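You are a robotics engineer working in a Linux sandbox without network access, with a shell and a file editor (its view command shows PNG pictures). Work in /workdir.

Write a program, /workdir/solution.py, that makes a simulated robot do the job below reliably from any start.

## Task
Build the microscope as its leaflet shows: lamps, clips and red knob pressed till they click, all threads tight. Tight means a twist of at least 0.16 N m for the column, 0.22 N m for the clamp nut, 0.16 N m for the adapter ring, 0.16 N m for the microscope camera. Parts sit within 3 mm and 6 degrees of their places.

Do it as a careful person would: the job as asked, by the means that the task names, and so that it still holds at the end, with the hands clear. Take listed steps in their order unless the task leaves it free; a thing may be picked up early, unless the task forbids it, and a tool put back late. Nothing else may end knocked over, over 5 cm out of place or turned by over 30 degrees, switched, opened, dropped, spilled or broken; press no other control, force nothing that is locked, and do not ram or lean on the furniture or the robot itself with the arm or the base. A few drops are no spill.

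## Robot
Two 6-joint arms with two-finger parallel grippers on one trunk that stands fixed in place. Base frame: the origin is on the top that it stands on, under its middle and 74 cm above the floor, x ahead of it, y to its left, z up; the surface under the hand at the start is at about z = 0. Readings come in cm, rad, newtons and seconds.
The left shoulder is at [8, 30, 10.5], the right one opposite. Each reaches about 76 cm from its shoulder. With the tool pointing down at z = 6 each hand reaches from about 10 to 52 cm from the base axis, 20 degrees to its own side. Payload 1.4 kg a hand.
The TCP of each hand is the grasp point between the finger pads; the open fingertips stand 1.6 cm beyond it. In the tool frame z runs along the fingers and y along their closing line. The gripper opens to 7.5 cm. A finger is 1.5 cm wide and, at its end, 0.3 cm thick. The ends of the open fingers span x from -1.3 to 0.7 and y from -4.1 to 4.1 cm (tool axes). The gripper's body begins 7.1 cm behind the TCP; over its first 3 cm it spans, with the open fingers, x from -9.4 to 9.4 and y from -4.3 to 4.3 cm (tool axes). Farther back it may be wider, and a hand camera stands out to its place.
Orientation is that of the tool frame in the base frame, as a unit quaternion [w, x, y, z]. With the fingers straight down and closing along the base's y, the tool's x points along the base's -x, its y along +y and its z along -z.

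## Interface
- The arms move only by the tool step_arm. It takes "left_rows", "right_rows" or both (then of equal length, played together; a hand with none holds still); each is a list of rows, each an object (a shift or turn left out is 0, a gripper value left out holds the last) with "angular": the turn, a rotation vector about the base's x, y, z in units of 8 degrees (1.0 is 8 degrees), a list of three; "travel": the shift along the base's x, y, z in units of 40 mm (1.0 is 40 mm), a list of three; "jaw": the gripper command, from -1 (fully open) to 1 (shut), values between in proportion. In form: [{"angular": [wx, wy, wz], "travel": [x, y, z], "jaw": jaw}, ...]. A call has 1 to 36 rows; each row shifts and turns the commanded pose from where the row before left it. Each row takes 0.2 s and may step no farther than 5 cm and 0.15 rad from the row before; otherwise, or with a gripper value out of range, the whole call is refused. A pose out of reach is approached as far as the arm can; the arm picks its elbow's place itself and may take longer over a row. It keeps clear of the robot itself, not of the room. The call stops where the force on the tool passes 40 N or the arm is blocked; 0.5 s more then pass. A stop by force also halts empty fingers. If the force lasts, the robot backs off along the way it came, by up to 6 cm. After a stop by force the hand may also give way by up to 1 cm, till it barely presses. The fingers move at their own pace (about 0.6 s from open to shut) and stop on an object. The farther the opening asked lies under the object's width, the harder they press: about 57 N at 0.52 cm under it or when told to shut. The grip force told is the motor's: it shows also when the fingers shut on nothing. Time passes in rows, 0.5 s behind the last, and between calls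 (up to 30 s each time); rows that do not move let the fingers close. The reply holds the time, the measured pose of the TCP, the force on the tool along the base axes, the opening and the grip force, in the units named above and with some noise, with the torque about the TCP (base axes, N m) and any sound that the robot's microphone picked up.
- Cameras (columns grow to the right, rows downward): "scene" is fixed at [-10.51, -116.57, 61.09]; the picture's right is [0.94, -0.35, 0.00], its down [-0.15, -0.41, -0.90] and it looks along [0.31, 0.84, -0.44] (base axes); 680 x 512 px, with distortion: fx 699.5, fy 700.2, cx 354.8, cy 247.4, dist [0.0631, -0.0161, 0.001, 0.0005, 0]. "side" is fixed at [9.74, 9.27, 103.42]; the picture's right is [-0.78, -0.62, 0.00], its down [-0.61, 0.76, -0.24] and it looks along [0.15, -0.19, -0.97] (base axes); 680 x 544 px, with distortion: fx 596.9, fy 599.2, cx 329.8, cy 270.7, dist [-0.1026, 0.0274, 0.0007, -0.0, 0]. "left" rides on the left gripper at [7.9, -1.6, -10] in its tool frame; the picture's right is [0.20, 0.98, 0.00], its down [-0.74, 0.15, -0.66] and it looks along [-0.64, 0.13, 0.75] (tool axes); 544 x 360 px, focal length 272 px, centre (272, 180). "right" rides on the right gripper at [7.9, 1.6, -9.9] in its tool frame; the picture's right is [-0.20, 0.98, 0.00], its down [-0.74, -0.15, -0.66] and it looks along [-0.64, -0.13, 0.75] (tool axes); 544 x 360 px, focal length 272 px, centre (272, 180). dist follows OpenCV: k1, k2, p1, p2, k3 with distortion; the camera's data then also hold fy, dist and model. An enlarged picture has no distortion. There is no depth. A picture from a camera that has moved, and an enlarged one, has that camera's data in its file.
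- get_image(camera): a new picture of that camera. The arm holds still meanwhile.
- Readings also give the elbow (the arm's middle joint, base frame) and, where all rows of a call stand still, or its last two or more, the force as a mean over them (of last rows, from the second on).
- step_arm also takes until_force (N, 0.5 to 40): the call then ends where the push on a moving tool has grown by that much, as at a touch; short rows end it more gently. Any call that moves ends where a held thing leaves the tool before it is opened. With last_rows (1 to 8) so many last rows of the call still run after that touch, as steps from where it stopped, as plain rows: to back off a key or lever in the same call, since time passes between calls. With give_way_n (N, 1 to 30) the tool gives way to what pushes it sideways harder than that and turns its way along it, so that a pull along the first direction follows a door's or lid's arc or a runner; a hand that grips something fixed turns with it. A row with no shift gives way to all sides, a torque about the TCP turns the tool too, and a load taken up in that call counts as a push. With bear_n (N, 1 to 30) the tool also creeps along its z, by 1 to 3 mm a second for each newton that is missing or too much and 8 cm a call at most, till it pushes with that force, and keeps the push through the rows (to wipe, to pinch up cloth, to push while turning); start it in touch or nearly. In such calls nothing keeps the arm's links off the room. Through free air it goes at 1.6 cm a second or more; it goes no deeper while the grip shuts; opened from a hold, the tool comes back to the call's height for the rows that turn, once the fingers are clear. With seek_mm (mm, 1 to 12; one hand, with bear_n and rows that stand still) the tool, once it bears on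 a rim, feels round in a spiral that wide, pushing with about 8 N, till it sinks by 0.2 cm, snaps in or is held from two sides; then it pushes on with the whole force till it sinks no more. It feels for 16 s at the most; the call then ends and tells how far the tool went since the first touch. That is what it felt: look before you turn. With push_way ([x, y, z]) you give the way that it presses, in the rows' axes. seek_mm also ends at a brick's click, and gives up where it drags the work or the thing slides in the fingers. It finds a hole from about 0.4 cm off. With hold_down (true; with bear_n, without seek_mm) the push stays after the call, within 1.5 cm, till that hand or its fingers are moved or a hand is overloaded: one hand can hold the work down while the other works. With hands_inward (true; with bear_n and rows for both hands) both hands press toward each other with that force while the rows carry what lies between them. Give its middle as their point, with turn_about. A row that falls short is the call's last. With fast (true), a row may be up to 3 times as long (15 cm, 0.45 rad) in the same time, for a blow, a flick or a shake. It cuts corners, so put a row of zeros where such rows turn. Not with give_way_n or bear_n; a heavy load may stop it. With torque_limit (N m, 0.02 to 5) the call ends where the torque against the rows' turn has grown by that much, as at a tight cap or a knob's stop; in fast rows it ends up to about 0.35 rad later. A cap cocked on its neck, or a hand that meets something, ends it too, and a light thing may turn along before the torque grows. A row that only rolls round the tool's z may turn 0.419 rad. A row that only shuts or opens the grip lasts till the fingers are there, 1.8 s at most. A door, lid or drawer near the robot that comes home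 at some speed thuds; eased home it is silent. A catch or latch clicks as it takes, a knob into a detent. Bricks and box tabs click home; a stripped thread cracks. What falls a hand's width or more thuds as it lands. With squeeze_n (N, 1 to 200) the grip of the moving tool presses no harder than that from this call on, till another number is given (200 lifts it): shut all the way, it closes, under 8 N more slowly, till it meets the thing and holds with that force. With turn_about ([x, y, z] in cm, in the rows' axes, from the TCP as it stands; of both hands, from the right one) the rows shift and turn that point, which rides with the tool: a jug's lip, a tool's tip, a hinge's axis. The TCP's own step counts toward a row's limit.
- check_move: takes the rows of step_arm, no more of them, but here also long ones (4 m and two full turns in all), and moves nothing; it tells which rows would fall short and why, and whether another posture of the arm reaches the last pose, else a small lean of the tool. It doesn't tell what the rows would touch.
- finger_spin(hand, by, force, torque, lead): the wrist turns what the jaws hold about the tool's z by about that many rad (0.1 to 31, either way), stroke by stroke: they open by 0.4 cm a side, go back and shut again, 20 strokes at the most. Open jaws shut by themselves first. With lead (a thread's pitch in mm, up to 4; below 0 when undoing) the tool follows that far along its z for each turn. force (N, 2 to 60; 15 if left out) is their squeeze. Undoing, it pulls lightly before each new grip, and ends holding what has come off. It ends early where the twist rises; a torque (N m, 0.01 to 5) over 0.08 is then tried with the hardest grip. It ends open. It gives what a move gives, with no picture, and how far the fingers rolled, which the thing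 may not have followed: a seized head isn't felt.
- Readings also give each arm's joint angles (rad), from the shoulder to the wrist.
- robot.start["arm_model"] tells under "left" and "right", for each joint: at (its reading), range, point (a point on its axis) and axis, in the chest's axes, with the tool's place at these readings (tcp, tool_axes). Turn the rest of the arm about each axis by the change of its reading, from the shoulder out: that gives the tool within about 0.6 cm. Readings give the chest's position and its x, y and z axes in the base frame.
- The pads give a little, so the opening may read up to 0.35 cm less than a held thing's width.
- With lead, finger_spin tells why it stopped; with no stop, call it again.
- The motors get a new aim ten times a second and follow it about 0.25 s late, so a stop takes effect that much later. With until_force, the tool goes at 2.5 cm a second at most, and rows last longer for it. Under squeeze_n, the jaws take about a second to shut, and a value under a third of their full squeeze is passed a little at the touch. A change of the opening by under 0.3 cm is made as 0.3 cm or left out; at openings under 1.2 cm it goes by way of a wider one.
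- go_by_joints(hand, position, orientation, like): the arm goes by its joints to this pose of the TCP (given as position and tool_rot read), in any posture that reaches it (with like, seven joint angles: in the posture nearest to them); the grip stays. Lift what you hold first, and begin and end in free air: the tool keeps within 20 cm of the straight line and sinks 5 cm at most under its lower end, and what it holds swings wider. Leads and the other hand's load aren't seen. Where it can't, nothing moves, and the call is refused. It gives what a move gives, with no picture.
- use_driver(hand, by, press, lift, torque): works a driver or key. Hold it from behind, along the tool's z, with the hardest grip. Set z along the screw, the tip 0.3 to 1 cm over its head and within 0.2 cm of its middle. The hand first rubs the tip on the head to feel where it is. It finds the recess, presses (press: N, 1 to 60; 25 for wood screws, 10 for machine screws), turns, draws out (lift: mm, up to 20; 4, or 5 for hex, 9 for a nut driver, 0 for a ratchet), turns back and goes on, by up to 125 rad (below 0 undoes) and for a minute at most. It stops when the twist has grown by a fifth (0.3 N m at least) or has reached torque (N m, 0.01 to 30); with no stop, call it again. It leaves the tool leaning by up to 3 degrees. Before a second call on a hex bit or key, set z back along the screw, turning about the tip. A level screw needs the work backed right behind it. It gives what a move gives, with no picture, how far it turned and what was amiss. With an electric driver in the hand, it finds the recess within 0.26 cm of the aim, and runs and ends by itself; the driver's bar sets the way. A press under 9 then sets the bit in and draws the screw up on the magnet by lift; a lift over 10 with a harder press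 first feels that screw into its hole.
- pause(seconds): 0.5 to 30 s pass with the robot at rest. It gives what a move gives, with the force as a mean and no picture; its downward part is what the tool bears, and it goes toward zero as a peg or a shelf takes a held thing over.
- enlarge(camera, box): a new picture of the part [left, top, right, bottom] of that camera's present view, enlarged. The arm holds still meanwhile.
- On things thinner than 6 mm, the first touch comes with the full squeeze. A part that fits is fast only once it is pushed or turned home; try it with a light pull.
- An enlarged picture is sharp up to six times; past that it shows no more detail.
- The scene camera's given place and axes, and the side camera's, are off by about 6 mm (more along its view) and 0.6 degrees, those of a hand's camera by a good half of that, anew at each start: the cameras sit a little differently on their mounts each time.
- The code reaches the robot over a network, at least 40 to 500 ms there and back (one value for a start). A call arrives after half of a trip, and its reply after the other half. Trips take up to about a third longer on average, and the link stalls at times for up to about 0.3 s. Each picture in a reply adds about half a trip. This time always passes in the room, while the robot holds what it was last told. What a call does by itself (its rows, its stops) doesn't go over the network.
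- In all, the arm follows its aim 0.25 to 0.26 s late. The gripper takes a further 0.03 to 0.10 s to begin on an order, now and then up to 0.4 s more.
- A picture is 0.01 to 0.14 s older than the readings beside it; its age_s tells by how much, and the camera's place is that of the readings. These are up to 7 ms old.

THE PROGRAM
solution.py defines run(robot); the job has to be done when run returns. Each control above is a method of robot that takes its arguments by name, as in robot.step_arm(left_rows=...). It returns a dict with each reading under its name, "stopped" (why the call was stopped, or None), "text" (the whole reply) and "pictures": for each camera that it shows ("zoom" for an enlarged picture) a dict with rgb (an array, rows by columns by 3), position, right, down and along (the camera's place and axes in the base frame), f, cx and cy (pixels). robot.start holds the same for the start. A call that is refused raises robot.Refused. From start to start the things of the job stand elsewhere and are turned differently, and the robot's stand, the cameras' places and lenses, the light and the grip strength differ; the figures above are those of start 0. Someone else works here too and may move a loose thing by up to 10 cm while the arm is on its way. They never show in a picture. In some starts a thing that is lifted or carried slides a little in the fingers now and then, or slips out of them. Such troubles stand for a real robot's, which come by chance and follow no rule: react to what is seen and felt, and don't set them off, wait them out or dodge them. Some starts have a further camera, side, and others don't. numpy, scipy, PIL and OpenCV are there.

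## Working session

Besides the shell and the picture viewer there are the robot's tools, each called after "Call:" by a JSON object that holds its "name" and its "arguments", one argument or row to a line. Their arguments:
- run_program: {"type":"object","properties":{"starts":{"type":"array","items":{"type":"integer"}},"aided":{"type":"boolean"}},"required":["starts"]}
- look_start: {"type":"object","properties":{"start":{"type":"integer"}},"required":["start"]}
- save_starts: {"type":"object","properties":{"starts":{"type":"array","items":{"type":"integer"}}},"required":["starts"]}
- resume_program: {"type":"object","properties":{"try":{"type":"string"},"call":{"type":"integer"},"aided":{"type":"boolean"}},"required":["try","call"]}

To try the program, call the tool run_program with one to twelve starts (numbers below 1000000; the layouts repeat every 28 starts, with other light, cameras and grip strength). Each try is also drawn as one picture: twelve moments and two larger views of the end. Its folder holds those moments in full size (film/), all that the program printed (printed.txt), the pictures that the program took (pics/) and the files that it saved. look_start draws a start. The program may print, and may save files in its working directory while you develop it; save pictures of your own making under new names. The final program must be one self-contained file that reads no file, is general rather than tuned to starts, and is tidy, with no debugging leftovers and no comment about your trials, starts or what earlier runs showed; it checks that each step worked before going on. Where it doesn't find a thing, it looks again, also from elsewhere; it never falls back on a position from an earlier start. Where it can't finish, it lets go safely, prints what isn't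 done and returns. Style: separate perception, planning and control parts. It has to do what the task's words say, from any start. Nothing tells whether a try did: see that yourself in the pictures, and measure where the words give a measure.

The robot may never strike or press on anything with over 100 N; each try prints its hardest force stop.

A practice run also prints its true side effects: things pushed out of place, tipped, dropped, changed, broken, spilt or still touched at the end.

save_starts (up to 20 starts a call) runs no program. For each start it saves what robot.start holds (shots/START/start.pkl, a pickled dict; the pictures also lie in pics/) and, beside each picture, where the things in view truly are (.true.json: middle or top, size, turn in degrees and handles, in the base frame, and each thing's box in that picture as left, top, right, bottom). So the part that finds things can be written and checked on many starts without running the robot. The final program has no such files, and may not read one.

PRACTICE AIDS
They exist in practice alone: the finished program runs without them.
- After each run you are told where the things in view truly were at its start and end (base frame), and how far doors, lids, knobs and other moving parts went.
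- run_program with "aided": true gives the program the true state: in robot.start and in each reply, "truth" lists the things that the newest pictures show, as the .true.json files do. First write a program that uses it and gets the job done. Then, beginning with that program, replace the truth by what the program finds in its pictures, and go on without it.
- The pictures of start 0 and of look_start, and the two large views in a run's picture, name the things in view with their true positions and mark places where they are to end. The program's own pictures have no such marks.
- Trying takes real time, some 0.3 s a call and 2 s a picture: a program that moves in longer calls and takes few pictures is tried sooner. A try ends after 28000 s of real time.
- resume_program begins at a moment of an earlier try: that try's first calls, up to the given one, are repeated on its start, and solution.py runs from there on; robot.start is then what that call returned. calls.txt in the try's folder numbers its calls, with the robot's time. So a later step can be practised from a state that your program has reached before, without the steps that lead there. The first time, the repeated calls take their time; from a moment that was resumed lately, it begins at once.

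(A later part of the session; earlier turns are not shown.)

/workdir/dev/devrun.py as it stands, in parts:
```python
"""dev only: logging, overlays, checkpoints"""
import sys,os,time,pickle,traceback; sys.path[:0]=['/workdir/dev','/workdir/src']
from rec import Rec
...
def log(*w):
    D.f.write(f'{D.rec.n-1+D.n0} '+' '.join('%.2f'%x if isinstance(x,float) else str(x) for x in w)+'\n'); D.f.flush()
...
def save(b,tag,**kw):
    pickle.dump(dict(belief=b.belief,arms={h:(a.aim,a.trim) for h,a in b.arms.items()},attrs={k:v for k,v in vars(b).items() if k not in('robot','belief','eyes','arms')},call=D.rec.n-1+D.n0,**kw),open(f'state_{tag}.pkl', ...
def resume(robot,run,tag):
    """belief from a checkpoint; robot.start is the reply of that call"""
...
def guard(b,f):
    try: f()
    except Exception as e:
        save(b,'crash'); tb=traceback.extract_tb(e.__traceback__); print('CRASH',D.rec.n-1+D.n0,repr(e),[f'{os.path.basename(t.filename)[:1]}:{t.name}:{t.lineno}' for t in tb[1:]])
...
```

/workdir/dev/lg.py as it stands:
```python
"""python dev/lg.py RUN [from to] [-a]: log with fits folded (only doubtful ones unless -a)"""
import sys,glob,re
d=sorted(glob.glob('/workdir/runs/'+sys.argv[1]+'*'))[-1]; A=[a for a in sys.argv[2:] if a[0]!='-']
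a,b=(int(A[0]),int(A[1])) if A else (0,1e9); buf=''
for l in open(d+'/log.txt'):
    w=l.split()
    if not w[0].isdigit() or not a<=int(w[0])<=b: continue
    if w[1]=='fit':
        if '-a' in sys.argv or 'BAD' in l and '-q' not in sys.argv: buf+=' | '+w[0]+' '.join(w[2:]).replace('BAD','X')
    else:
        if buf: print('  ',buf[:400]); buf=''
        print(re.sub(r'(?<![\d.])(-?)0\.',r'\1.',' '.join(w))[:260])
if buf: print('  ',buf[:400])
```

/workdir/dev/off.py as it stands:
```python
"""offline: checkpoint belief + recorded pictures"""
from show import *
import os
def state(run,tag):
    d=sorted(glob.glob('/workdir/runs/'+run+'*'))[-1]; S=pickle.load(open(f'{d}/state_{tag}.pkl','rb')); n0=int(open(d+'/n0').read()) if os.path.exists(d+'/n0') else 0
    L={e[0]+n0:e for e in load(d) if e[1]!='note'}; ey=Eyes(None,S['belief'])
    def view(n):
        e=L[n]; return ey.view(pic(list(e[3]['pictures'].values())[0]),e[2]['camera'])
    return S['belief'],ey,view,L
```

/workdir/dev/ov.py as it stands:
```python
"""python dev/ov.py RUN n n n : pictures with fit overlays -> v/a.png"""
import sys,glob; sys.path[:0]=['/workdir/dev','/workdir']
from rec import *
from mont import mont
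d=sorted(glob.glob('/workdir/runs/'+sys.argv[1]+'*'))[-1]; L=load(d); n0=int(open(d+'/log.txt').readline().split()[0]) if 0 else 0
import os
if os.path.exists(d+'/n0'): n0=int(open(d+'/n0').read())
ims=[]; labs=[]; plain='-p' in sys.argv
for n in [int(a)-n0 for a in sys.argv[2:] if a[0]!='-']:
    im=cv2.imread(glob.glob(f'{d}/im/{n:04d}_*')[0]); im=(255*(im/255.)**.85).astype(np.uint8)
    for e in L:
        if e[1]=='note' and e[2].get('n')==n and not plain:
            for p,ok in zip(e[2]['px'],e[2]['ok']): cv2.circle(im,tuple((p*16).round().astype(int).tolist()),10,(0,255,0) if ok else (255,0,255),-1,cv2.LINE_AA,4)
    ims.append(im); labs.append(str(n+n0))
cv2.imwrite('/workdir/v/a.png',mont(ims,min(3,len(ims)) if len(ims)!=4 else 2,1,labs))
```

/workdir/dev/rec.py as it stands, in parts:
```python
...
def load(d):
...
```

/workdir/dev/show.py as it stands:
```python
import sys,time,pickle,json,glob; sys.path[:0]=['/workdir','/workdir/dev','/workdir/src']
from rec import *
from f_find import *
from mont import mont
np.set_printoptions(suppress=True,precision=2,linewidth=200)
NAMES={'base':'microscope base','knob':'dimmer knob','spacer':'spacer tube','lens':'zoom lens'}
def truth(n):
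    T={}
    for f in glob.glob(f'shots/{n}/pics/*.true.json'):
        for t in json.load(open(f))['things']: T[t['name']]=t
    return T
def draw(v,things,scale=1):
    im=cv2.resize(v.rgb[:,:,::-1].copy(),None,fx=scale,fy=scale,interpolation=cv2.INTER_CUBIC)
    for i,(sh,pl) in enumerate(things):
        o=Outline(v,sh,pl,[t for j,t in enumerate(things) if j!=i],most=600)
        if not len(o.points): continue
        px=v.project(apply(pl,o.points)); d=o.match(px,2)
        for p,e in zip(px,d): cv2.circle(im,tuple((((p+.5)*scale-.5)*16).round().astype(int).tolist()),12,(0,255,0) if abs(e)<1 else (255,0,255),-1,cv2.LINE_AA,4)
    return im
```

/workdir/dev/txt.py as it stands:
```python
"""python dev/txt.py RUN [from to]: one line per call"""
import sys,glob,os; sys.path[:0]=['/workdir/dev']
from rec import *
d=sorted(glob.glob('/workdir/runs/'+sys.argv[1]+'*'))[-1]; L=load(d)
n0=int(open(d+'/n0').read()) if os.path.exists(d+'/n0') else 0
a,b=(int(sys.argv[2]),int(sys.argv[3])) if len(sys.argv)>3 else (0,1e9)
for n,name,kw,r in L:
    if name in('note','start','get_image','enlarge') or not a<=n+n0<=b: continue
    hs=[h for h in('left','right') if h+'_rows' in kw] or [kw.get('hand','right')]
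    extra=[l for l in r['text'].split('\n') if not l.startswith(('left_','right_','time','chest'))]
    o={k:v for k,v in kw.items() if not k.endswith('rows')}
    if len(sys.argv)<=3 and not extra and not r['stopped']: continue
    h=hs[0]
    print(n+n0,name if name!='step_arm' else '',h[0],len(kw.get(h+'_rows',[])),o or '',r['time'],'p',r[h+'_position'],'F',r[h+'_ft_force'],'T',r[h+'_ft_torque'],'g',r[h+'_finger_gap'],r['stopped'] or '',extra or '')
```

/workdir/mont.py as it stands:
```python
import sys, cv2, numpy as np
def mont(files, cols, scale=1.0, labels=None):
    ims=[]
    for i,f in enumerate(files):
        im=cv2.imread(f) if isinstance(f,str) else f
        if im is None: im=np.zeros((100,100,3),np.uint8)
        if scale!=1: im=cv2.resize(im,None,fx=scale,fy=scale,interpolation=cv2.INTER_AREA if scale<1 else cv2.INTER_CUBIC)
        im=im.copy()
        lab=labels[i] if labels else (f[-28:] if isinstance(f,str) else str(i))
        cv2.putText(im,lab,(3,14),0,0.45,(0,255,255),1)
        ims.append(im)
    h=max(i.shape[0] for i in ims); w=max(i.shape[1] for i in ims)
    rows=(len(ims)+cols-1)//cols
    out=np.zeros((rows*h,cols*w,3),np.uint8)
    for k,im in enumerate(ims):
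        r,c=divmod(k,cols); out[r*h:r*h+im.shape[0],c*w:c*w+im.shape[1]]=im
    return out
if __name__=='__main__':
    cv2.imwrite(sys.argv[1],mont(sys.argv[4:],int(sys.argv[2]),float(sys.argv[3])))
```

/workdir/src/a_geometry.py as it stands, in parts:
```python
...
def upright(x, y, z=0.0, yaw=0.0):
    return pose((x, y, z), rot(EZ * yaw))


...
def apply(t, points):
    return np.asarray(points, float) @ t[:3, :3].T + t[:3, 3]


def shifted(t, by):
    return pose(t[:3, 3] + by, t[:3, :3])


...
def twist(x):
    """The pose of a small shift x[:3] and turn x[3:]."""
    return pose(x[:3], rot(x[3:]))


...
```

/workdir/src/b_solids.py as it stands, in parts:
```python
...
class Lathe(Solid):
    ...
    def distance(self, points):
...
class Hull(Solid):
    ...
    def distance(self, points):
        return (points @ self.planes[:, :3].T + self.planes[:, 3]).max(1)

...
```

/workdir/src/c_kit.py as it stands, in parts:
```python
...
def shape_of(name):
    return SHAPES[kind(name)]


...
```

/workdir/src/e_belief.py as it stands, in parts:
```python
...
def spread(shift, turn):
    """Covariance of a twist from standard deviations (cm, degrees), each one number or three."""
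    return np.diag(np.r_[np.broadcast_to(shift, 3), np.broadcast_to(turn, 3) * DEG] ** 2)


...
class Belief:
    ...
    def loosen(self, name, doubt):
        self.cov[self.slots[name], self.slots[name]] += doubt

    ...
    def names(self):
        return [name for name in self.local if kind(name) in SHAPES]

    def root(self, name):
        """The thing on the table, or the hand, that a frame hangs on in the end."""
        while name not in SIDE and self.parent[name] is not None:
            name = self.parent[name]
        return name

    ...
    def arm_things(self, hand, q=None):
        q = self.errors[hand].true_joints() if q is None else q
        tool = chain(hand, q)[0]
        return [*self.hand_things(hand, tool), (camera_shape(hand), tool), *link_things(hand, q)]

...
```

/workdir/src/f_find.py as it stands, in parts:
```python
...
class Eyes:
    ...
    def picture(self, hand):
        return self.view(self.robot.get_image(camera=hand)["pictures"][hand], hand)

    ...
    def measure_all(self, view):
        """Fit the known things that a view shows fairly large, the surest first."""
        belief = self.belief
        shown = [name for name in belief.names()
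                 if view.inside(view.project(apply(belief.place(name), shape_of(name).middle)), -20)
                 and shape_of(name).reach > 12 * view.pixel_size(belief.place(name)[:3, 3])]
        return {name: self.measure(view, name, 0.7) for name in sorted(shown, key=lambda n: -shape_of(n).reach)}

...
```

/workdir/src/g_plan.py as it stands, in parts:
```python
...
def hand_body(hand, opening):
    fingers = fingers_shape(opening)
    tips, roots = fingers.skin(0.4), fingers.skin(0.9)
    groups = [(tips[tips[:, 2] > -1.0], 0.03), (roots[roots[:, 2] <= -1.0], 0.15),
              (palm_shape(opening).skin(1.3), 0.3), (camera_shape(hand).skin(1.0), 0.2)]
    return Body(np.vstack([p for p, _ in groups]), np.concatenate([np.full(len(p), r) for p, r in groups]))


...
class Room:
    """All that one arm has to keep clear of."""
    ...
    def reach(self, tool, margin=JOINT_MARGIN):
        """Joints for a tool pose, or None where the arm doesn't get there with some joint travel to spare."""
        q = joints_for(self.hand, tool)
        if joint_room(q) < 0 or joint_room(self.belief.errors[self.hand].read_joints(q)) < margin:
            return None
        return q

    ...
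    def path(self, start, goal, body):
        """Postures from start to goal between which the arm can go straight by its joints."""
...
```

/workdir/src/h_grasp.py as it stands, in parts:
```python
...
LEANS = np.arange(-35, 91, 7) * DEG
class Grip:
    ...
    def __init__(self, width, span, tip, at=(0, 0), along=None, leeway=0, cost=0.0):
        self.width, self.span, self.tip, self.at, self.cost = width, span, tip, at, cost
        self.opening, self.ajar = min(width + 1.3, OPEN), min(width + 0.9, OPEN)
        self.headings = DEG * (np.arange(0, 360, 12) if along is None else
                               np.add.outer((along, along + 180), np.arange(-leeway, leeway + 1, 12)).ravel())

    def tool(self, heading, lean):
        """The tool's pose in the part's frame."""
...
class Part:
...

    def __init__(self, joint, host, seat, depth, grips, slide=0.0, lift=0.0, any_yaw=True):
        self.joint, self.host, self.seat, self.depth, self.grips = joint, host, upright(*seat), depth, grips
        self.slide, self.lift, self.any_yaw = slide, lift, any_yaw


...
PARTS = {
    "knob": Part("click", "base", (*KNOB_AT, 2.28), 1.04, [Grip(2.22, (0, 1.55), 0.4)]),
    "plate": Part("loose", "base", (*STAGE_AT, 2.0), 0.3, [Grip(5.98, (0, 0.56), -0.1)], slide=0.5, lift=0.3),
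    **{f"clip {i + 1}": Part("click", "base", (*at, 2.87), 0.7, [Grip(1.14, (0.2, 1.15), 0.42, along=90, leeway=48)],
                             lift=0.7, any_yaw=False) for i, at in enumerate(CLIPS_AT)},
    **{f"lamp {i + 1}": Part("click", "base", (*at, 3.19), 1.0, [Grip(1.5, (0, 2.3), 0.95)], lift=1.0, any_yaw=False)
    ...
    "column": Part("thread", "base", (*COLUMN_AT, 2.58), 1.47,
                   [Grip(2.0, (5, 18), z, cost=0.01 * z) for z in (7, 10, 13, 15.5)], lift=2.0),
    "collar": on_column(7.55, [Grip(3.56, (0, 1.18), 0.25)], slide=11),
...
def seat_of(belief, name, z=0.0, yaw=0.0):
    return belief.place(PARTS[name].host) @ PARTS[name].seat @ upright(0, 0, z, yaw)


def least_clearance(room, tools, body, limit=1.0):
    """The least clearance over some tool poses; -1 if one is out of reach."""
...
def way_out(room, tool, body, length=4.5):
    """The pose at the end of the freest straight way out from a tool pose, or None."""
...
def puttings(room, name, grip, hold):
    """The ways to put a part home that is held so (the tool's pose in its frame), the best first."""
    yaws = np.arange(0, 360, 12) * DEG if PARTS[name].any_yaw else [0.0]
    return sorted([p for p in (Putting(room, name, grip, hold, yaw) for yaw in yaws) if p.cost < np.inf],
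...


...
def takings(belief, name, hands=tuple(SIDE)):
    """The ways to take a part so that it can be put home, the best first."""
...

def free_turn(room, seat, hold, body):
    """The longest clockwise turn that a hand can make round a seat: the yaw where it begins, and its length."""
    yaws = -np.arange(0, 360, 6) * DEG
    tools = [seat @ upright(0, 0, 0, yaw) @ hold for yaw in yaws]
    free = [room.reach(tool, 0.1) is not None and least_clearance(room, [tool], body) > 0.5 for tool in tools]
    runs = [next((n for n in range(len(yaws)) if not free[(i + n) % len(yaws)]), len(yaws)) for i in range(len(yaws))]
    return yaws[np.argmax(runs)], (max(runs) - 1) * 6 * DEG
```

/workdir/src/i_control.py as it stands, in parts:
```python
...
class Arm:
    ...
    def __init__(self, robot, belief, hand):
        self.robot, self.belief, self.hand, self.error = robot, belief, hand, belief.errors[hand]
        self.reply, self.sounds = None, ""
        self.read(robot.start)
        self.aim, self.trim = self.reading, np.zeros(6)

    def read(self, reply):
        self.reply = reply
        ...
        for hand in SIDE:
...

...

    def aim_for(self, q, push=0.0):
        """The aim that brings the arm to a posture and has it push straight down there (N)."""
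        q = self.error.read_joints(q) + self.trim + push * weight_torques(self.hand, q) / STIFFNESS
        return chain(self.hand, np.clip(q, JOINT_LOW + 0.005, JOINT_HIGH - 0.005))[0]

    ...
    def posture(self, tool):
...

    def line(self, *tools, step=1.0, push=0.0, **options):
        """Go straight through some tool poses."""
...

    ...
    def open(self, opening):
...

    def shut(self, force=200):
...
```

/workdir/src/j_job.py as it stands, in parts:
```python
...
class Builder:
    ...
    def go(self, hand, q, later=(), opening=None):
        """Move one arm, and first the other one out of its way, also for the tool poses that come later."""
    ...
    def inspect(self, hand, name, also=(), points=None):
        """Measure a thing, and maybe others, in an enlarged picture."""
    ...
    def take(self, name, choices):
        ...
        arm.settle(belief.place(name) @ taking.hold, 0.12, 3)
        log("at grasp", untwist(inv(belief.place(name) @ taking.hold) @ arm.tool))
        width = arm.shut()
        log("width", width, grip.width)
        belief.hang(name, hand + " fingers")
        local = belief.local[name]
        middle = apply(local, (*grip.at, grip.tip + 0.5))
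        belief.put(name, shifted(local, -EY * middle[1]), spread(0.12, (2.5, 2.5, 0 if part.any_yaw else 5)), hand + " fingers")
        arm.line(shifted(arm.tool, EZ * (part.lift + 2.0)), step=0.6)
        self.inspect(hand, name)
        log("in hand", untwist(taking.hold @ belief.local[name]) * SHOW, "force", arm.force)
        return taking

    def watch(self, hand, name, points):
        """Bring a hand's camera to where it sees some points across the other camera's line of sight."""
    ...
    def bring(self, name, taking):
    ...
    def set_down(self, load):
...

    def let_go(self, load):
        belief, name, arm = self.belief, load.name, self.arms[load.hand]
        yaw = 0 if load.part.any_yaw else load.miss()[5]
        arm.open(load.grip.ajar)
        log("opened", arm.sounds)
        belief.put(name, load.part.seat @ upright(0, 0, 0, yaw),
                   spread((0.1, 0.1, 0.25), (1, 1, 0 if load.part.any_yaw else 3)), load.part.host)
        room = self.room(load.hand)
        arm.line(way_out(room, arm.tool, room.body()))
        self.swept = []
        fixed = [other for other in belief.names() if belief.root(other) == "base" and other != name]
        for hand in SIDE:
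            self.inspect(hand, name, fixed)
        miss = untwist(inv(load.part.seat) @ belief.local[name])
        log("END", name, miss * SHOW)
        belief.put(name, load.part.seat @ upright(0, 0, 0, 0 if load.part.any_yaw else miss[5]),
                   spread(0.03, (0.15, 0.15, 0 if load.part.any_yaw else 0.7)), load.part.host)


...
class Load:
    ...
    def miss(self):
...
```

```bash
cd /workdir && python dev/lg.py 021
```

```text
389 -.6/.01 -.2/.09 .6/.04 .6/.06 .5/.07 .2/.08 .2/.07 .5/.02 .2/.09 .6/.10 .2/.10 .2/.07 .3/.10 .1/.02
389 -.2/.05 -.2/.03 .0/.08 .2/.04 .3/.05 .1/.06 -.1/.11 -.0/.03 -.1/.11 .3/.15 .5/.19 .6/.29 .3/.30
394 lim .15 71.10 [-.25 -.01] [-1.3 -1. 1. ] stopped in row 26 (right hand): the torque grew by the amoun
399 lim .20 87.72 [ .12 -.12] [1.4 .3 1.9] stopped in row 32 (right hand): the torque grew by the amoun
404 lim .30 91.09 [ .04 -.05] [ .4 -.2 1. ] stopped in row 33 (right hand): the torque grew by the amoun
410 lim .40 107.17 [.23 .33] [-.9 -2.9 .6] None
416 lim .50 107.40 [.02 .18] [-1.3 -2.3 . ] None
425 decay [.42 .37 .38 .37 .38]
430 decay [.3 .17 .12 .14 .15]
```

```bash
cd /workdir
python - <<'EOF'
import re
p='src/h_grasp.py'; s=open(p).read()
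s=s.replace('''def free_turn(room, seat, hold, body):
    """The longest clockwise turn that a hand can make round a seat: the yaw where it begins, and its length."""
    yaws = -np.arange(0, 360, 6) * DEG
    tools = [seat @ upright(0, 0, 0, yaw) @ hold for yaw in yaws]
    free = [room.reach(tool, 0.1) is not None and least_clearance(room, [tool], body) > 0.5 for tool in tools]
    runs = [next((n for n in range(len(yaws)) if not free[(i + n) % len(yaws)]), len(yaws)) for i in range(len(yaws))]
    return yaws[np.argmax(runs)], (max(runs) - 1) * 6 * DEG
''','''class Turning:
    """The longest clockwise stroke that a hand can make round a seated part: its first heading and its length."""

    def __init__(self, room, name, grip, lean):
        self.hand, self.grip, self.lean = room.hand, grip, lean
        seat, body = seat_of(room.belief, name), hand_body(room.hand, round(grip.round_about, 1))
        headings = -np.arange(0, 360, 6) * DEG
        tools = [seat @ grip.tool(heading, lean) for heading in headings]
        free = [room.reach(tool, 0.1) is not None and room.reach(shifted(tool, EZ), 0.07) is not None
                and least_clearance(room, [tool], body) > 0.5 for tool in tools]
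        runs = [next((n for n in range(len(free)) if not free[(i + n) % len(free)]), len(free)) for i in range(len(free))]
        self.heading, self.length = headings[np.argmax(runs)], min(max(runs) - 1, 24) * 6 * DEG
        self.heading -= (max(runs) - 1) * 3 * DEG - self.length / 2
        self.cost = grip.cost + 0.5 * abs(lean - 30 * DEG) - self.length


def turnings(belief, name, hands=tuple(SIDE)):
    """The ways to turn a part on its thread, the best first."""
    found = []
    for hand in hands:
        room = Room(belief, hand, [name], other_arm=False)
        for grip in PARTS[name].grips:
            for lean in LEANS[LEANS > 0][::2]:
                skin = hand_body(hand, round(grip.round_about, 1)).points
                if all(shape_of(name).distance(upright(0, 0, 0, yaw), apply(grip.tool(0, lean), skin), 1.0) > 0.3
                       for yaw in (0, np.pi / 4)):
                    found.append(Turning(room, name, grip, lean))
    return sorted(found, key=lambda turning: turning.cost)
''')
s=s.replace('''        self.opening, self.ajar = min(width + 1.3, OPEN), min(width + 0.9, OPEN)
''','''        self.opening, self.ajar = min(width + 1.3, OPEN), min(width + 0.9, OPEN)
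        self.round_about = self.opening if along is None else OPEN
''')
s=s.replace('''    def __init__(self, joint, host, seat, depth, grips, slide=0.0, lift=0.0, any_yaw=True):
        self.joint, self.host, self.seat, self.depth, self.grips = joint, host, upright(*seat), depth, grips
        self.slide, self.lift, self.any_yaw = slide, lift, any_yaw
''','''    def __init__(self, joint, host, seat, depth, grips, slide=0.0, lift=0.0, any_yaw=True, weight=0.0):
        self.joint, self.host, self.seat, self.depth, self.grips = joint, host, upright(*seat), depth, grips
        self.slide, self.lift, self.any_yaw, self.weight = slide, lift, any_yaw, weight
''')
s=s.replace("for z in (7, 10, 13, 15.5)], lift=2.0)","for z in (7, 10, 13, 15.5)], lift=2.0, weight=3.5)")
open(p,'w').write(s)
p='src/i_control.py'; s=open(p).read()
s=s.replace("self.aim, self.trim = self.reading, np.zeros(6)\n\n    def read","self.aim, self.trim, self.weight = self.reading, np.zeros(6), 0.0\n\n    def read")
s=s.replace("self.trim + push * weight_torques","self.trim + (push - self.weight) * weight_torques")
open(p,'w').write(s)
EOF
cat > t9.py <<'EOF'
import sys; sys.path[:0]=['/workdir/dev','/workdir/src']
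from off import *
from j_job import *
import time
B,ey,view,L=state('017','column')
for n in PARTS:
    if n in('knob','plate','clip 1','clip 2','lamp 1','lamp 2'): continue
    if n!='column':
        t0=time.time(); T=takings(B,n)
        if T:
            t=T[0]; P=puttings(Room(B,t.hand,[n],other_arm=False),n,t.grip,t.hold)[0]
            print(n,len(T),t.hand,round(t.lean/DEG),t.grip.at,t.grip.tip,'slide %.1f cost %.2f'%(P.slide,t.cost),'%.0fs'%(time.time()-t0))
        else: print(n,'NONE')
    B.put(n,PARTS[n].seat,spread(.03,.1),PARTS[n].host)
    if PARTS[n].joint=='thread':
        t0=time.time(); print('   ',[(t.hand[0],round(t.lean/DEG),t.grip.tip,round(t.length/DEG)) for t in turnings(B,n)[:8]],'%.0fs'%(time.time()-t0))
EOF
python t9.py
```

```text
    [('r', 63, 7, 144), ('r', 63, 10, 138), ('l', 63, 7, 132), ('l', 63, 10, 132), ('l', 77, 10, 138), ('r', 77, 10, 138), ('r', 63, 13, 132), ('r', 63, 15.5, 132)] 4s
collar 26 right 42 (0, 0) 0.25 slide 7.1 cost 2.65 1s
lamp bracket 11 right 28 (0, -10.0) 0.2 slide 0.0 cost 2.19 2s
spacer 85 right 49 (0, 0) 2.6 slide 1.6 cost 1.11 2s
ring light 93 right 21 (0, 0) 0.95 slide 0.0 cost 1.22 1s
focus arm 46 right 42 (0, 0) 2.0 slide 0.0 cost 0.78 2s
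screen bracket NONE
washer 39 right 35 (0, 0) -0.3 slide 0.6 cost 1.21 1s
nut 5 right 42 (0, 0) 0.5 slide 0.0 cost 1.03 1s
    [('r', 49, 0.5, 102), ('l', 63, 0.5, 90), ('l', 49, 0.5, 72), ('l', 77, 0.5, 84), ('r', 63, 0.5, 66), ('r', 35, 0.5, 48), ('r', 77, 0.5, 54), ('l', 35, 0.5, -6)] 0s
lens 113 right 42 (0, 0) 6.75 slide 0.0 cost 1.32 1s
adapter 28 right 28 (0, 0) 0.25 slide 0.0 cost 1.53 1s
    [('l', 63, 0.25, 126), ('l', 77, 0.25, 132), ('r', 49, 0.25, 114), ('r', 63, 0.25, 120), ('r', 77, 0.25, 126), ('l', 49, 0.25, 108), ('r', 35, 0.25, 90), ('l', 35, 0.25, 66)] 0s
camera 14 right 35 (0, 0) 2.2 slide 0.0 cost 0.77 1s
    [('r', 63, 1.2, 120), ('r', 63, 1.2, 120), ('l', 77, 1.2, 126), ('l', 77, 2.2, 126), ('l', 77, 1.2, 126), ('l', 77, 2.2, 126), ('l', 63, 1.2, 114), ('l', 63, 2.2, 114)] 1s
monitor NONE
```

```bash
cd /workdir && python - <<'EOF'
p='src/j_job.py'; s=open(p).read()
s=s.replace('''        arm.line(shifted(arm.tool, EZ * (part.lift + 2.0)), step=0.6)
''','''        arm.weight = part.weight
        arm.line(shifted(arm.tool, EZ * (part.lift + 2.0)), step=0.6)
''')
s=s.replace('''        yaw = 0 if load.part.any_yaw else load.miss()[5]
        arm.open(load.grip.ajar)
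''','''        yaw = 0 if load.part.any_yaw else load.miss()[5]
        if arm.weight > 1:
            arm.weight, arm.trim = 0.0, np.zeros(6)
            arm.line(arm.tool, step=0.4)
        arm.open(load.grip.ajar)
''')
s=s.replace('''    def let_go(self, load):''','''    def screw(self, name):
        belief, part = self.belief, PARTS[name]
        for turning in turnings(belief, name)[:10]:
            hand, grip = turning.hand, turning.grip
            middle = seat_of(belief, name, 0.3) @ grip.tool(turning.heading - turning.length / 2, turning.lean)
            hover = way_out(self.room(hand, other_arm=False), middle, hand_body(hand, round(grip.round_about, 1)))
            if hover is not None:
                break
        arm = self.arms[hand]
        log("TURN", hand, turning.lean / DEG, turning.length / DEG, grip.tip)
        height = self.height(name)

        def arc(first, last):
            return [seat_of(belief, name, height) @ grip.tool(turning.heading - a, turning.lean)
                    for a in np.linspace(first, last, 2 + int(abs(last - first) / (6 * DEG)))]

        self.go(hand, arm.posture(hover), arc(0, turning.length)[::4], grip.round_about)
        self.swept = [thing for tool in arc(0, turning.length)[::3] for thing in belief.arm_things(hand, arm.posture(tool))]
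        foot = apply(seat_of(belief, name), [(x, y, z) for x in (-2, 2) for y in (-2, 2) for z in (-1, 4)])
        self.watch(OTHER[hand], name, foot)
        fixed = [other for other in belief.names() if belief.root(other) == "base" and other != name]
        for either in SIDE:
            self.eyes.measure_all(self.eyes.picture(either))
            self.inspect(either, name, fixed, foot)
        height = self.height(name)
        arm.line(*arc(turning.length / 2, 0), step=1.0)
        for stroke in range(20):
            self.inspect(hand, name, fixed, foot)
            arm.shut()
            twists = []
            for a, b in ((0, 0.5), (0.5, 1)):
                arm.line(*arc(a * turning.length, b * turning.length), push=3, step=1.3)
                twists.append(arm.twist(seat_of(belief, name)[:3, 3]))
                force = arm.force
            arm.line(arc(turning.length, turning.length)[0])
            arm.open(grip.round_about)
            belief.loosen(name, spread((0, 0, 0.1), 0))
            self.inspect(hand, name, fixed, foot)
            self.inspect(OTHER[hand], name, fixed, foot)
            height = self.height(name)
            log("stroke", stroke, np.array(twists), force, height, arm.sounds)
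            if min(twists) > 0.18:
                break
            arm.line(*arc(turning.length, 0), step=1.8)
        arm.line(*arc(turning.length, turning.length / 2), step=1.5)
        arm.line(hover)
        self.swept = []

    def height(self, name):
        return (inv(PARTS[name].seat) @ self.belief.local[name])[2, 3]

    def let_go(self, load):''')
s=s.replace('''        belief.put(name, load.part.seat @ upright(0, 0, 0, 0 if load.part.any_yaw else miss[5]),
''','''        belief.put(name, load.part.seat @ upright(0, 0, miss[2] * (load.part.joint == "thread"), 0 if load.part.any_yaw else miss[5]),
''')
s=s.replace('''        belief.put(name, load.part.seat @ upright(0, 0, 0, yaw),
''','''        belief.put(name, load.part.seat @ upright(0, 0, 0.5 * (load.part.joint == "thread"), yaw),
''')
open(p,'w').write(s)
p='src/i_control.py'; s=open(p).read()
s=s.replace('''    def aim_for(self''','''    def twist(self, about):
        """The torque (N m) that resists a clockwise turn about an upright axis through a point."""
        return self.reply[self.hand + "_ft_torque"][2] + np.cross(self.tool[:3, 3] - about, self.reply[self.hand + "_ft_force"])[2] / 100

    def aim_for(self''')
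open(p,'w').write(s)
EOF
cat > solution.py <<'EOF'
import sys; sys.path.insert(0,'/workdir/dev')
from devrun import *
def run(robot):
    robot,b,B,S=resume(robot,'017','column'); load=S['load']; load.belief=B; load.part=PARTS['column']; load.grip.round_about=3.3
    def main():
        b.let_go(load); b.screw('column'); B.put('column',PARTS['column'].seat,spread(.03,.15),'base'); save(b,'column')
        for n in ('collar','lamp bracket','spacer','ring light','focus arm'):
            t=b.take(n,takings(B,n)); l=b.bring(n,t); b.set_down(l); b.let_go(l); save(b,n)
    guard(b,main)
EOF
```

```text
(no output)
```

Call:
{"name": "resume_program", "arguments": {
  "try": "017_start0",
  "call": 276
}}

```text
start 0: the program ran to its end; ended at 808 s after 289 calls; force stops 1, the hardest at 40 N; side effects: none; picture: runs/022_start0/film.png
truly, at the start (base frame, cm): microscope base middle [37.6, -6.6, 2.0], turned -84.0 degrees; stage plate middle [25.7, -41.9, 1.8], turned -75.0 degrees; collar middle [12.3, 4.8, 0.6], turned -98.0 degrees; lamp bracket middle [28.3, 8.7, 1.0], turned -92.0 degrees; ring light middle [44.2, -21.2, 1.1], turned -75.0 degrees; spacer tube middle [22.8, 17.0, 2.3], turned -99.0 degrees; focus arm middle [30.8, -21.0, 2.0], turned -89.0 degrees; screen bracket middle [45.6, 17.5, 0.9], turned -104.0 degrees; brass washer middle [25.2, -33.6, 1.7], turned -75.0 degrees; zoom lens middle [34.6, 21.3, 4.8], turned -89.0 degrees; small monitor middle [40.9, -39.0, 4.4], turned -75.0 degrees; stage clip middle [34.0, -40.3, 1.9], turned -75.0 degrees; spot lamp middle [31.1, -31.0, 4.4], turned -75.0 degrees; stage clip middle [35.1, -44.7, 1.9], turned -75.0 degrees; spot lamp middle [32.3, -35.6, 4.4], turned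 -75.0 degrees; dimmer knob middle [32.1, 15.3, 0.9], turned -65.0 degrees
truly, at the end (base frame, cm):
```

```bash
cd /workdir && python dev/lg.py 022 -q
```

```text
277 opened
280 END column [-.03 .01 .54 -.28 .22 -. ]
280 TURN right 63.00 144.00 7
297 stroke 0 [.06 . ] [-1.8 -5.8 1.6] .55
306 stroke 1 [.09 .03] [-2.5 -6.6 -.4] .47
315 stroke 2 [.11 .05] [-1.7 -8.3 . ] .42
324 stroke 3 [ .09 -.01] [-1.2 -5.3 1.1] .40
333 stroke 4 [.1 .02] [-3.2 -9. -.1] .33
342 stroke 5 [.08 .02] [-1.3 -5.6 .6] .27
351 stroke 6 [ .06 -.04] [-.5 -5.1 1.7] .22
360 stroke 7 [.08 .02] [-4.5 -8.3 .2] .18
369 stroke 8 [.07 .04] [ 1.9 -3. 1.9] .08
378 stroke 9 [.04 .15] [-.1 -7.5 .8] .01
387 stroke 10 [.56 .13] [ 2.1 -7.3 1.8] .00
396 stroke 11 [.53 .31] [ -2.5 -14.6 -.5] .00
398 SAVED column
398 TAKE collar right 35.00 84.00 .25 (0, 0) 2.64
408 at grasp [-.06 .02 .03 -. -. -. ]
409 width 3.31 3.56
411 in hand [-.02 -.18 .01 -.88 .79 -.06] force [-.1 .6 -.1]
414 own [-.5 .52 16.65 .8 -.7 .01]
417 both [-.53 .78 16.07 .34 -.87 .16]
423 aligned [ .05 .54 15.61 .8 .07 -.12]
428 aligned [-.06 .54 15.72 .72 .12 .05]
433 aligned [ .02 .62 15.72 1.22 -.14 -.11]
434 lowered [-.04 .48 14.72 1.09 -.28 -.08] [ 1.3 -.6 .9]
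435 nudged [-.01 -.19 13.09 -2.5 -.43 -.07] [ .56 -.2 .56]
436 down 7.90 [ .25 .07 12.84 6.1 -.8 -.42] [-5.22 -3.13 12.02]
437 opened
440 END collar [. . . . . .]
440 SAVED collar
440 TAKE lamp bracket right 28.00 120.00 .20 (0, -10.0) 2.14
450 at grasp [-.42 .2 .05 -. -.01 . ]
451 width 6.46 6.60
453 in hand [ .31 -.24 -.12 -.3 -.05 -.88] force [-.7 -.3 -1.1]
456 own [-.5 .29 14.76 -.04 -1.14 -.04]
459 both [-.39 .24 14.78 -.02 -.99 -.15]
464 aligned [-.04 .01 14.32 -.22 .23 .07]
465 lowered [ . .02 12.95 -.52 -.03 .02] [ 1.1 .8 -.2]
466 down .00 [-1.27 .94 8.8 8.67 6.59 .47] [-10.86 -4.2 22.42]
469 down [-2.21 1.47 8.13 7.99 9.09 -.35] [-13.2 -5.4 24.1]
470 opened
473 END lamp bracket [ . . . . . -.35]
473 SAVED lamp bracket
473 TAKE spacer right 49.00 72.00 2.60 (0, 0) 1.13
485 at grasp [ .16 .04 .02 -. .01 -. ]
486 width 2.88 3.00
488 in hand [ .03 .12 .2 1.12 -.17 -.23] force [ .1 .7 -1.9]
491 own [-.07 -.22 12.95 -.16 -.3 .32]
494 both [-.1 -.18 13.02 -.43 .07 .2 ]
498 aligned [-.03 -.06 12.28 -.15 -.1 -.1 ]
499 lowered [ .06 -.02 11.18 -.11 -.09 -.21] [2. 1. 1.5]
500 down 1.58 [ .21 -.01 1.82 .24 .05 -.32] [1.38 1.61 .76]
501 opened heard: thud
504 END spacer [. . . . . .]
504 SAVED spacer
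504 TAKE ring light right 21.00 12.00 .95 (0, 0) 1.22
513 at grasp [ .06 -.03 .09 . -. . ]
514 width 5.47 5.60
516 in hand [ .06 .01 .03 .04 .03 -.08] force [-1.5 -.8 -1.7]
519 own [-.07 -.35 1.79 .22 .11 -.07]
522 both [-.12 -.29 1.79 .22 .11 .05]
527 aligned [ .01 .03 1.14 -.21 -.24 -.28]
528 lowered [ .13 .13 .28 -.12 -.3 -.22] [ .9 .6 -.3]
529 nudged [-.36 -.33 -.82 -1.6 1.3 -.15] [ .04 -.37 -.19]
530 down .00 [ .1 .09 -.47 -.49 .08 -.13] [-.59 -.54 -1.73]
531 opened heard: thud
534 END ring light [. . . . . .]
534 SAVED ring light
534 TAKE focus arm right 42.00 108.00 2.00 (0, 0) .78
542 at grasp [ .03 -.09 -.02 -. -. . ]
543 width 3.41 3.60
545 in hand [ .04 -.06 -.02 -.21 -.33 -.16] force [-.2 -.5 -2.2]
548 own [ .24 -.59 7.91 -1.45 -.67 -.01]
551 both [ .17 -.53 7.92 -1.51 -.56 .07]
556 aligned [ .06 -.05 7.75 .04 -.1 .22]
557 lowered [ .13 .04 6.49 -.09 -.17 .09] [ .7 1.5 -1.4]
558 down .00 [ .2 .09 .08 -.04 -.25 .07] [ 2.42 1.54 -.49]
561 down [ .1 .15 .1 .13 .07 -.26] [4.4 2.2 .1]
562 opened heard: thudheard: thud
565 END focus arm [ . . . . . -.26]
565 SAVED focus arm
```

View /workdir/runs/022_start0/film.png

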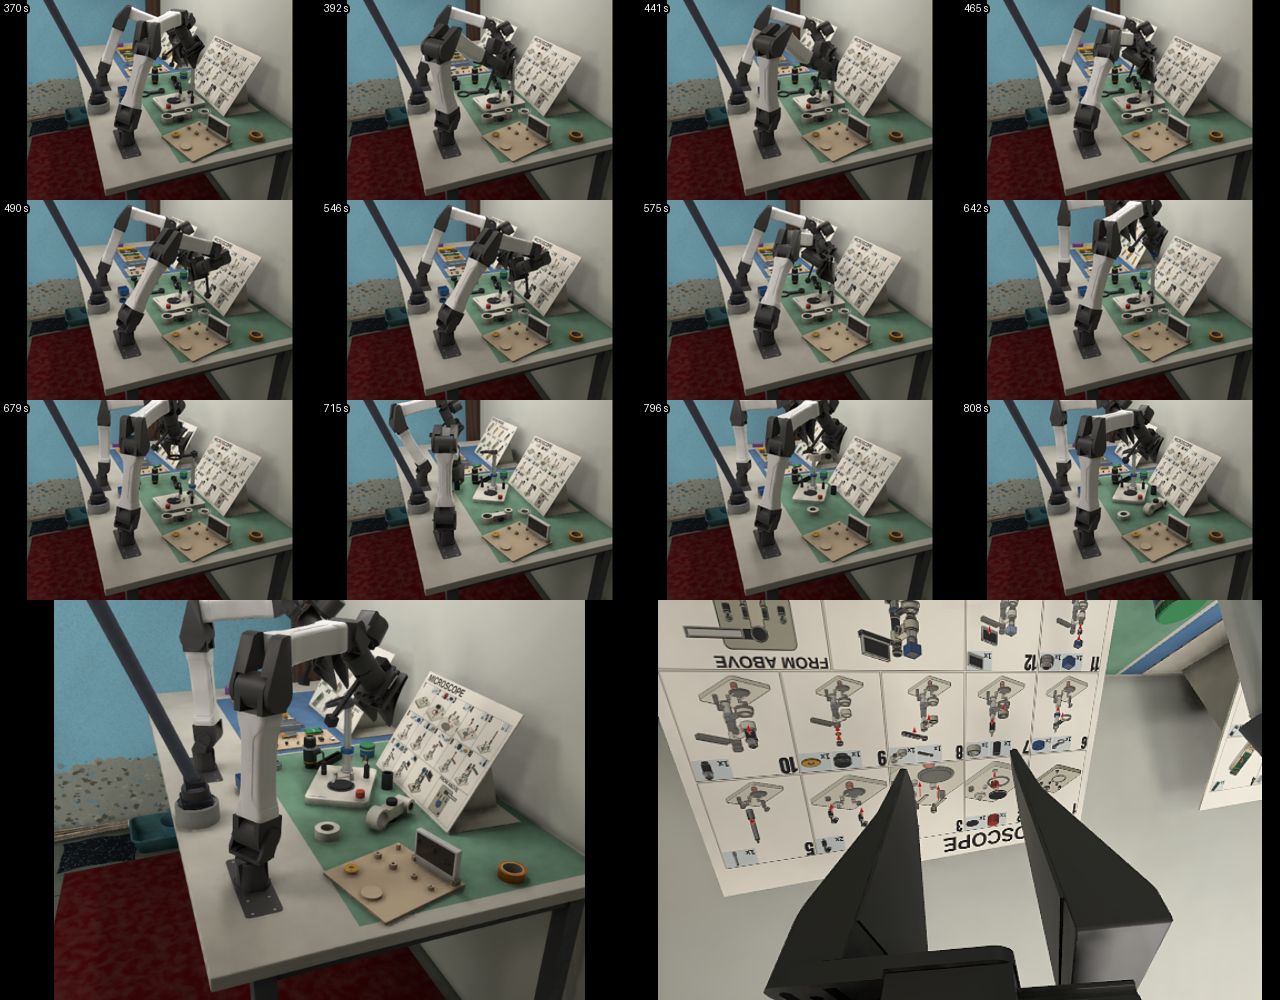

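```bash
cd /workdir && python dev/txt.py 022 417 470 | cut -c1-260 | sed 's/\["right joints.*//' ; python dev/ov.py 022 413 417 430 431 438 462
```

```text
418  r 1  640.5 p [45.48, -6.26, 23.45] F [2.2, 0.7, 1.0] T [-0.03, 0.02, -0.01] g 3.31  
421  r 1  641.9 p [45.6, -6.68, 24.11] F [5.1, 3.5, 4.4] T [-0.05, -0.02, -0.02] g 3.31  
422  r 1  642.7 p [45.54, -6.62, 24.06] F [2.1, 0.7, 1.1] T [0.0, 0.02, 0.01] g 3.31  
423  r 1  643.5 p [45.49, -6.48, 23.99] F [0.5, 0.1, 0.5] T [0.0, 0.03, 0.05] g 3.31  
426  r 1  644.7 p [45.32, -6.53, 24.2] F [2.4, 2.1, 2.5] T [0.0, 0.03, -0.03] g 3.31  
427  r 1  645.5 p [45.46, -6.5, 24.07] F [-2.8, -2.6, -2.5] T [-0.01, -0.01, 0.0] g 3.31  
428  r 1  646.3 p [45.45, -6.5, 24.09] F [-0.3, 0.8, 0.2] T [-0.02, 0.06, 0.01] g 3.31  
431  r 1  647.6 p [45.48, -6.55, 24.09] F [-0.9, 0.0, -0.8] T [0.01, -0.01, -0.01] g 3.31  
432  r 1  648.4 p [45.5, -6.57, 24.11] F [-0.1, 1.2, -1.0] T [0.03, 0.02, -0.02] g 3.31  
433  r 1  649.2 p [45.54, -6.57, 24.06] F [2.0, 2.5, 1.4] T [-0.02, 0.02, -0.01] g 3.31  
434  r 6  651.0 p [45.44, -6.52, 23.14] F [1.3, -0.6, 0.9] T [0.02, 0.02, -0.01] g 3.31  
435  r 8  653.2 p [44.86, -6.86, 21.56] F [0.4, -0.3, 0.2] T [0.0, 0.0, -0.02] g 3.31  
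436  r 16  657.0 p [45.15, -6.94, 21.06] F [-6.5, -3.7, 11.8] T [-0.03, 0.06, -0.03] g 3.31  
437  r 1  658.0 p [45.41, -6.7, 17.26] F [0.1, -0.3, -0.2] T [0.01, -0.01, -0.03] g 4.42  
438  r 6  659.9 p [43.48, -7.47, 20.81] F [3.8, 3.2, 3.1] T [0.01, 0.04, -0.03] g 4.42  
441  r 1  663.3 p [43.4, -7.44, 20.94] F [2.1, 0.5, -0.4] T [-0.04, 0.0, -0.01] g 7.49  
442  r 14  666.8 p [23.3, 6.84, 5.27] F [-0.7, -2.0, -0.8] T [0.01, 0.0, 0.02] g 7.49  
445  r 3  668.7 p [24.02, 7.47, 3.53] F [0.2, 0.3, 1.1] T [-0.03, 0.01, 0.01] g 7.49  
447  r 4  670.3 p [25.27, 7.82, 1.67] F [0.6, 0.9, 0.4] T [-0.04, -0.01, -0.03] g 7.49  
448  r 1  671.1 p [25.17, 7.72, 1.35] F [0.3, 2.3, 0.5] T [-0.05, -0.04, -0.02] g 7.49  
449  r 1  671.9 p [25.06, 7.73, 1.36] F [0.1, 1.3, 0.0] T [0.03, -0.04, 0.0] g 7.49  
450  r 1  672.6 p [25.02, 7.69, 1.4] F [1.0, 0.6, 1.1] T [0.0, -0.03, -0.02] g 7.49  
451  r 1 {'squeeze_n': 200} 674.1 p [24.96, 7.57, 1.42] F [0.0, -0.4, -0.5] T [0.0, -0.01, 0.01] g 6.46  
452  r 4  675.5 p [24.96, 7.57, 3.05] F [-0.7, -0.3, -1.1] T [0.0, -0.01, 0.0] g 6.46  
454  r 13  679.3 p [35.59, -7.67, 24.56] F [-4.5, -2.3, -5.4] T [-0.04, 0.01, -0.07] g 6.46  
457  l 4  681.5 p [34.32, 8.97, 30.94] F [-0.7, 0.4, -3.1] T [-0.03, -0.02, -0.05] g 3.1  ["left joints allow a turn about the tool's z of: [1.396, -2.967]"]
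460  r 1  682.9 p [35.64, -7.8, 23.63] F [4.2, 2.5, 3.0] T [-0.03, 0.08, 0.03] g 6.46  
463  r 1  684.1 p [35.46, -8.16, 23.97] F [-2.8, -1.5, -3.5] T [0.02, -0.02, -0.05] g 6.46  
464  r 1  685.1 p [35.42, -8.14, 24.18] F [-3.1, -3.2, -4.5] T [-0.02, -0.03, -0.03] g 6.46  
465  r 6  687.0 p [35.41, -8.14, 22.87] F [1.1, 0.8, -0.2] T [-0.03, 0.05, -0.02] g 6.46  
466  r 32  694.0 p [36.16, -6.79, 16.77] F [-10.3, -3.2, 22.3] T [-0.18, -0.16, -0.27] g 6.41  
469  r 3  695.6 p [36.61, -5.78, 16.18] F [-13.2, -5.4, 24.1] T [0.04, -0.07, -0.47] g 6.36  
470  r 1  696.6 p [36.44, -6.19, 11.8] F [1.2, 1.5, 1.1] T [0.06, -0.05, 0.02] g 7.44 stopped in row 1 (right hand): the force on the tool passed its limit at 40 N (the readings are from after the stop); the commanded pose is now the measured one ["right jointTraceback (most recent call last):
  File "/workdir/dev/ov.py", line 10, in <module>
    im=cv2.imread(glob.glob(f'{d}/im/{n:04d}_*')[0]); im=(255*(im/255.)**.85).astype(np.uint8)
                  ~~~~~~~~~~~~~~~~~~~~~~~~~~~~~~^^^
IndexError: list index out of range
```

```bash
cd /workdir && ls runs/022_start0/im | awk -F_ '{printf "%d%s ", $1+276, substr($2,1,1)}' | tr ' ' '\n' | awk '$1+0>410 && $1+0<495' | tr '\n' ' '; python dev/ov.py 022 429 430 440 467 468 473; python dev/txt.py 022 470 476 | cut -c1-200
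```

```text
411z 413r 414z 416l 417z 419z 420z 424z 425z 429z 430z 439z 440z 443r 444z 446z 453z 455r 456z 458l 459z 461z 462z 467z 468z 472z 473z 478r 479z 481z 488z 490r 491z 493l 494z 470  r 1  696.6 p [36.44, -6.19, 11.8] F [1.2, 1.5, 1.1] T [0.06, -0.05, 0.02] g 7.44 stopped in row 1 (right hand): the force on the tool passed its limit at 40 N (the readings are from after the sto
471  r 5  698.3 p [34.56, -8.01, 14.68] F [0.8, 0.2, -0.4] T [0.03, -0.01, -0.01] g 7.44  ["right joints allow a turn about the tool's z of: [2.094, -2.094]", 'stops so far: 1, the hardest at 40 N']
474  r 1  702.1 p [34.3, -7.82, 14.68] F [0.3, 0.5, 0.3] T [-0.01, 0.09, 0.04] g 6.26  ["right joints allow a turn about the tool's z of: [2.094, -2.094]", 'stops so far: 1, the hardest at 40 N']
475  r 11  705.4 p [23.27, 12.12, 5.83] F [-1.1, -1.9, 1.3] T [0.02, 0.0, -0.05] g 4.25 stopped in row 11 (right hand): the held thing left the tool; the commanded pose is now the measured one ["right
476  l 14  708.8 p [25.56, 33.99, 21.1] F [0.0, 0.2, 2.0] T [-0.03, 0.02, -0.07] g 3.1  ["left joints allow a turn about the tool's z of: [2.269, -2.269]", 'stops so far: 1, the hardest at 40 N']
```

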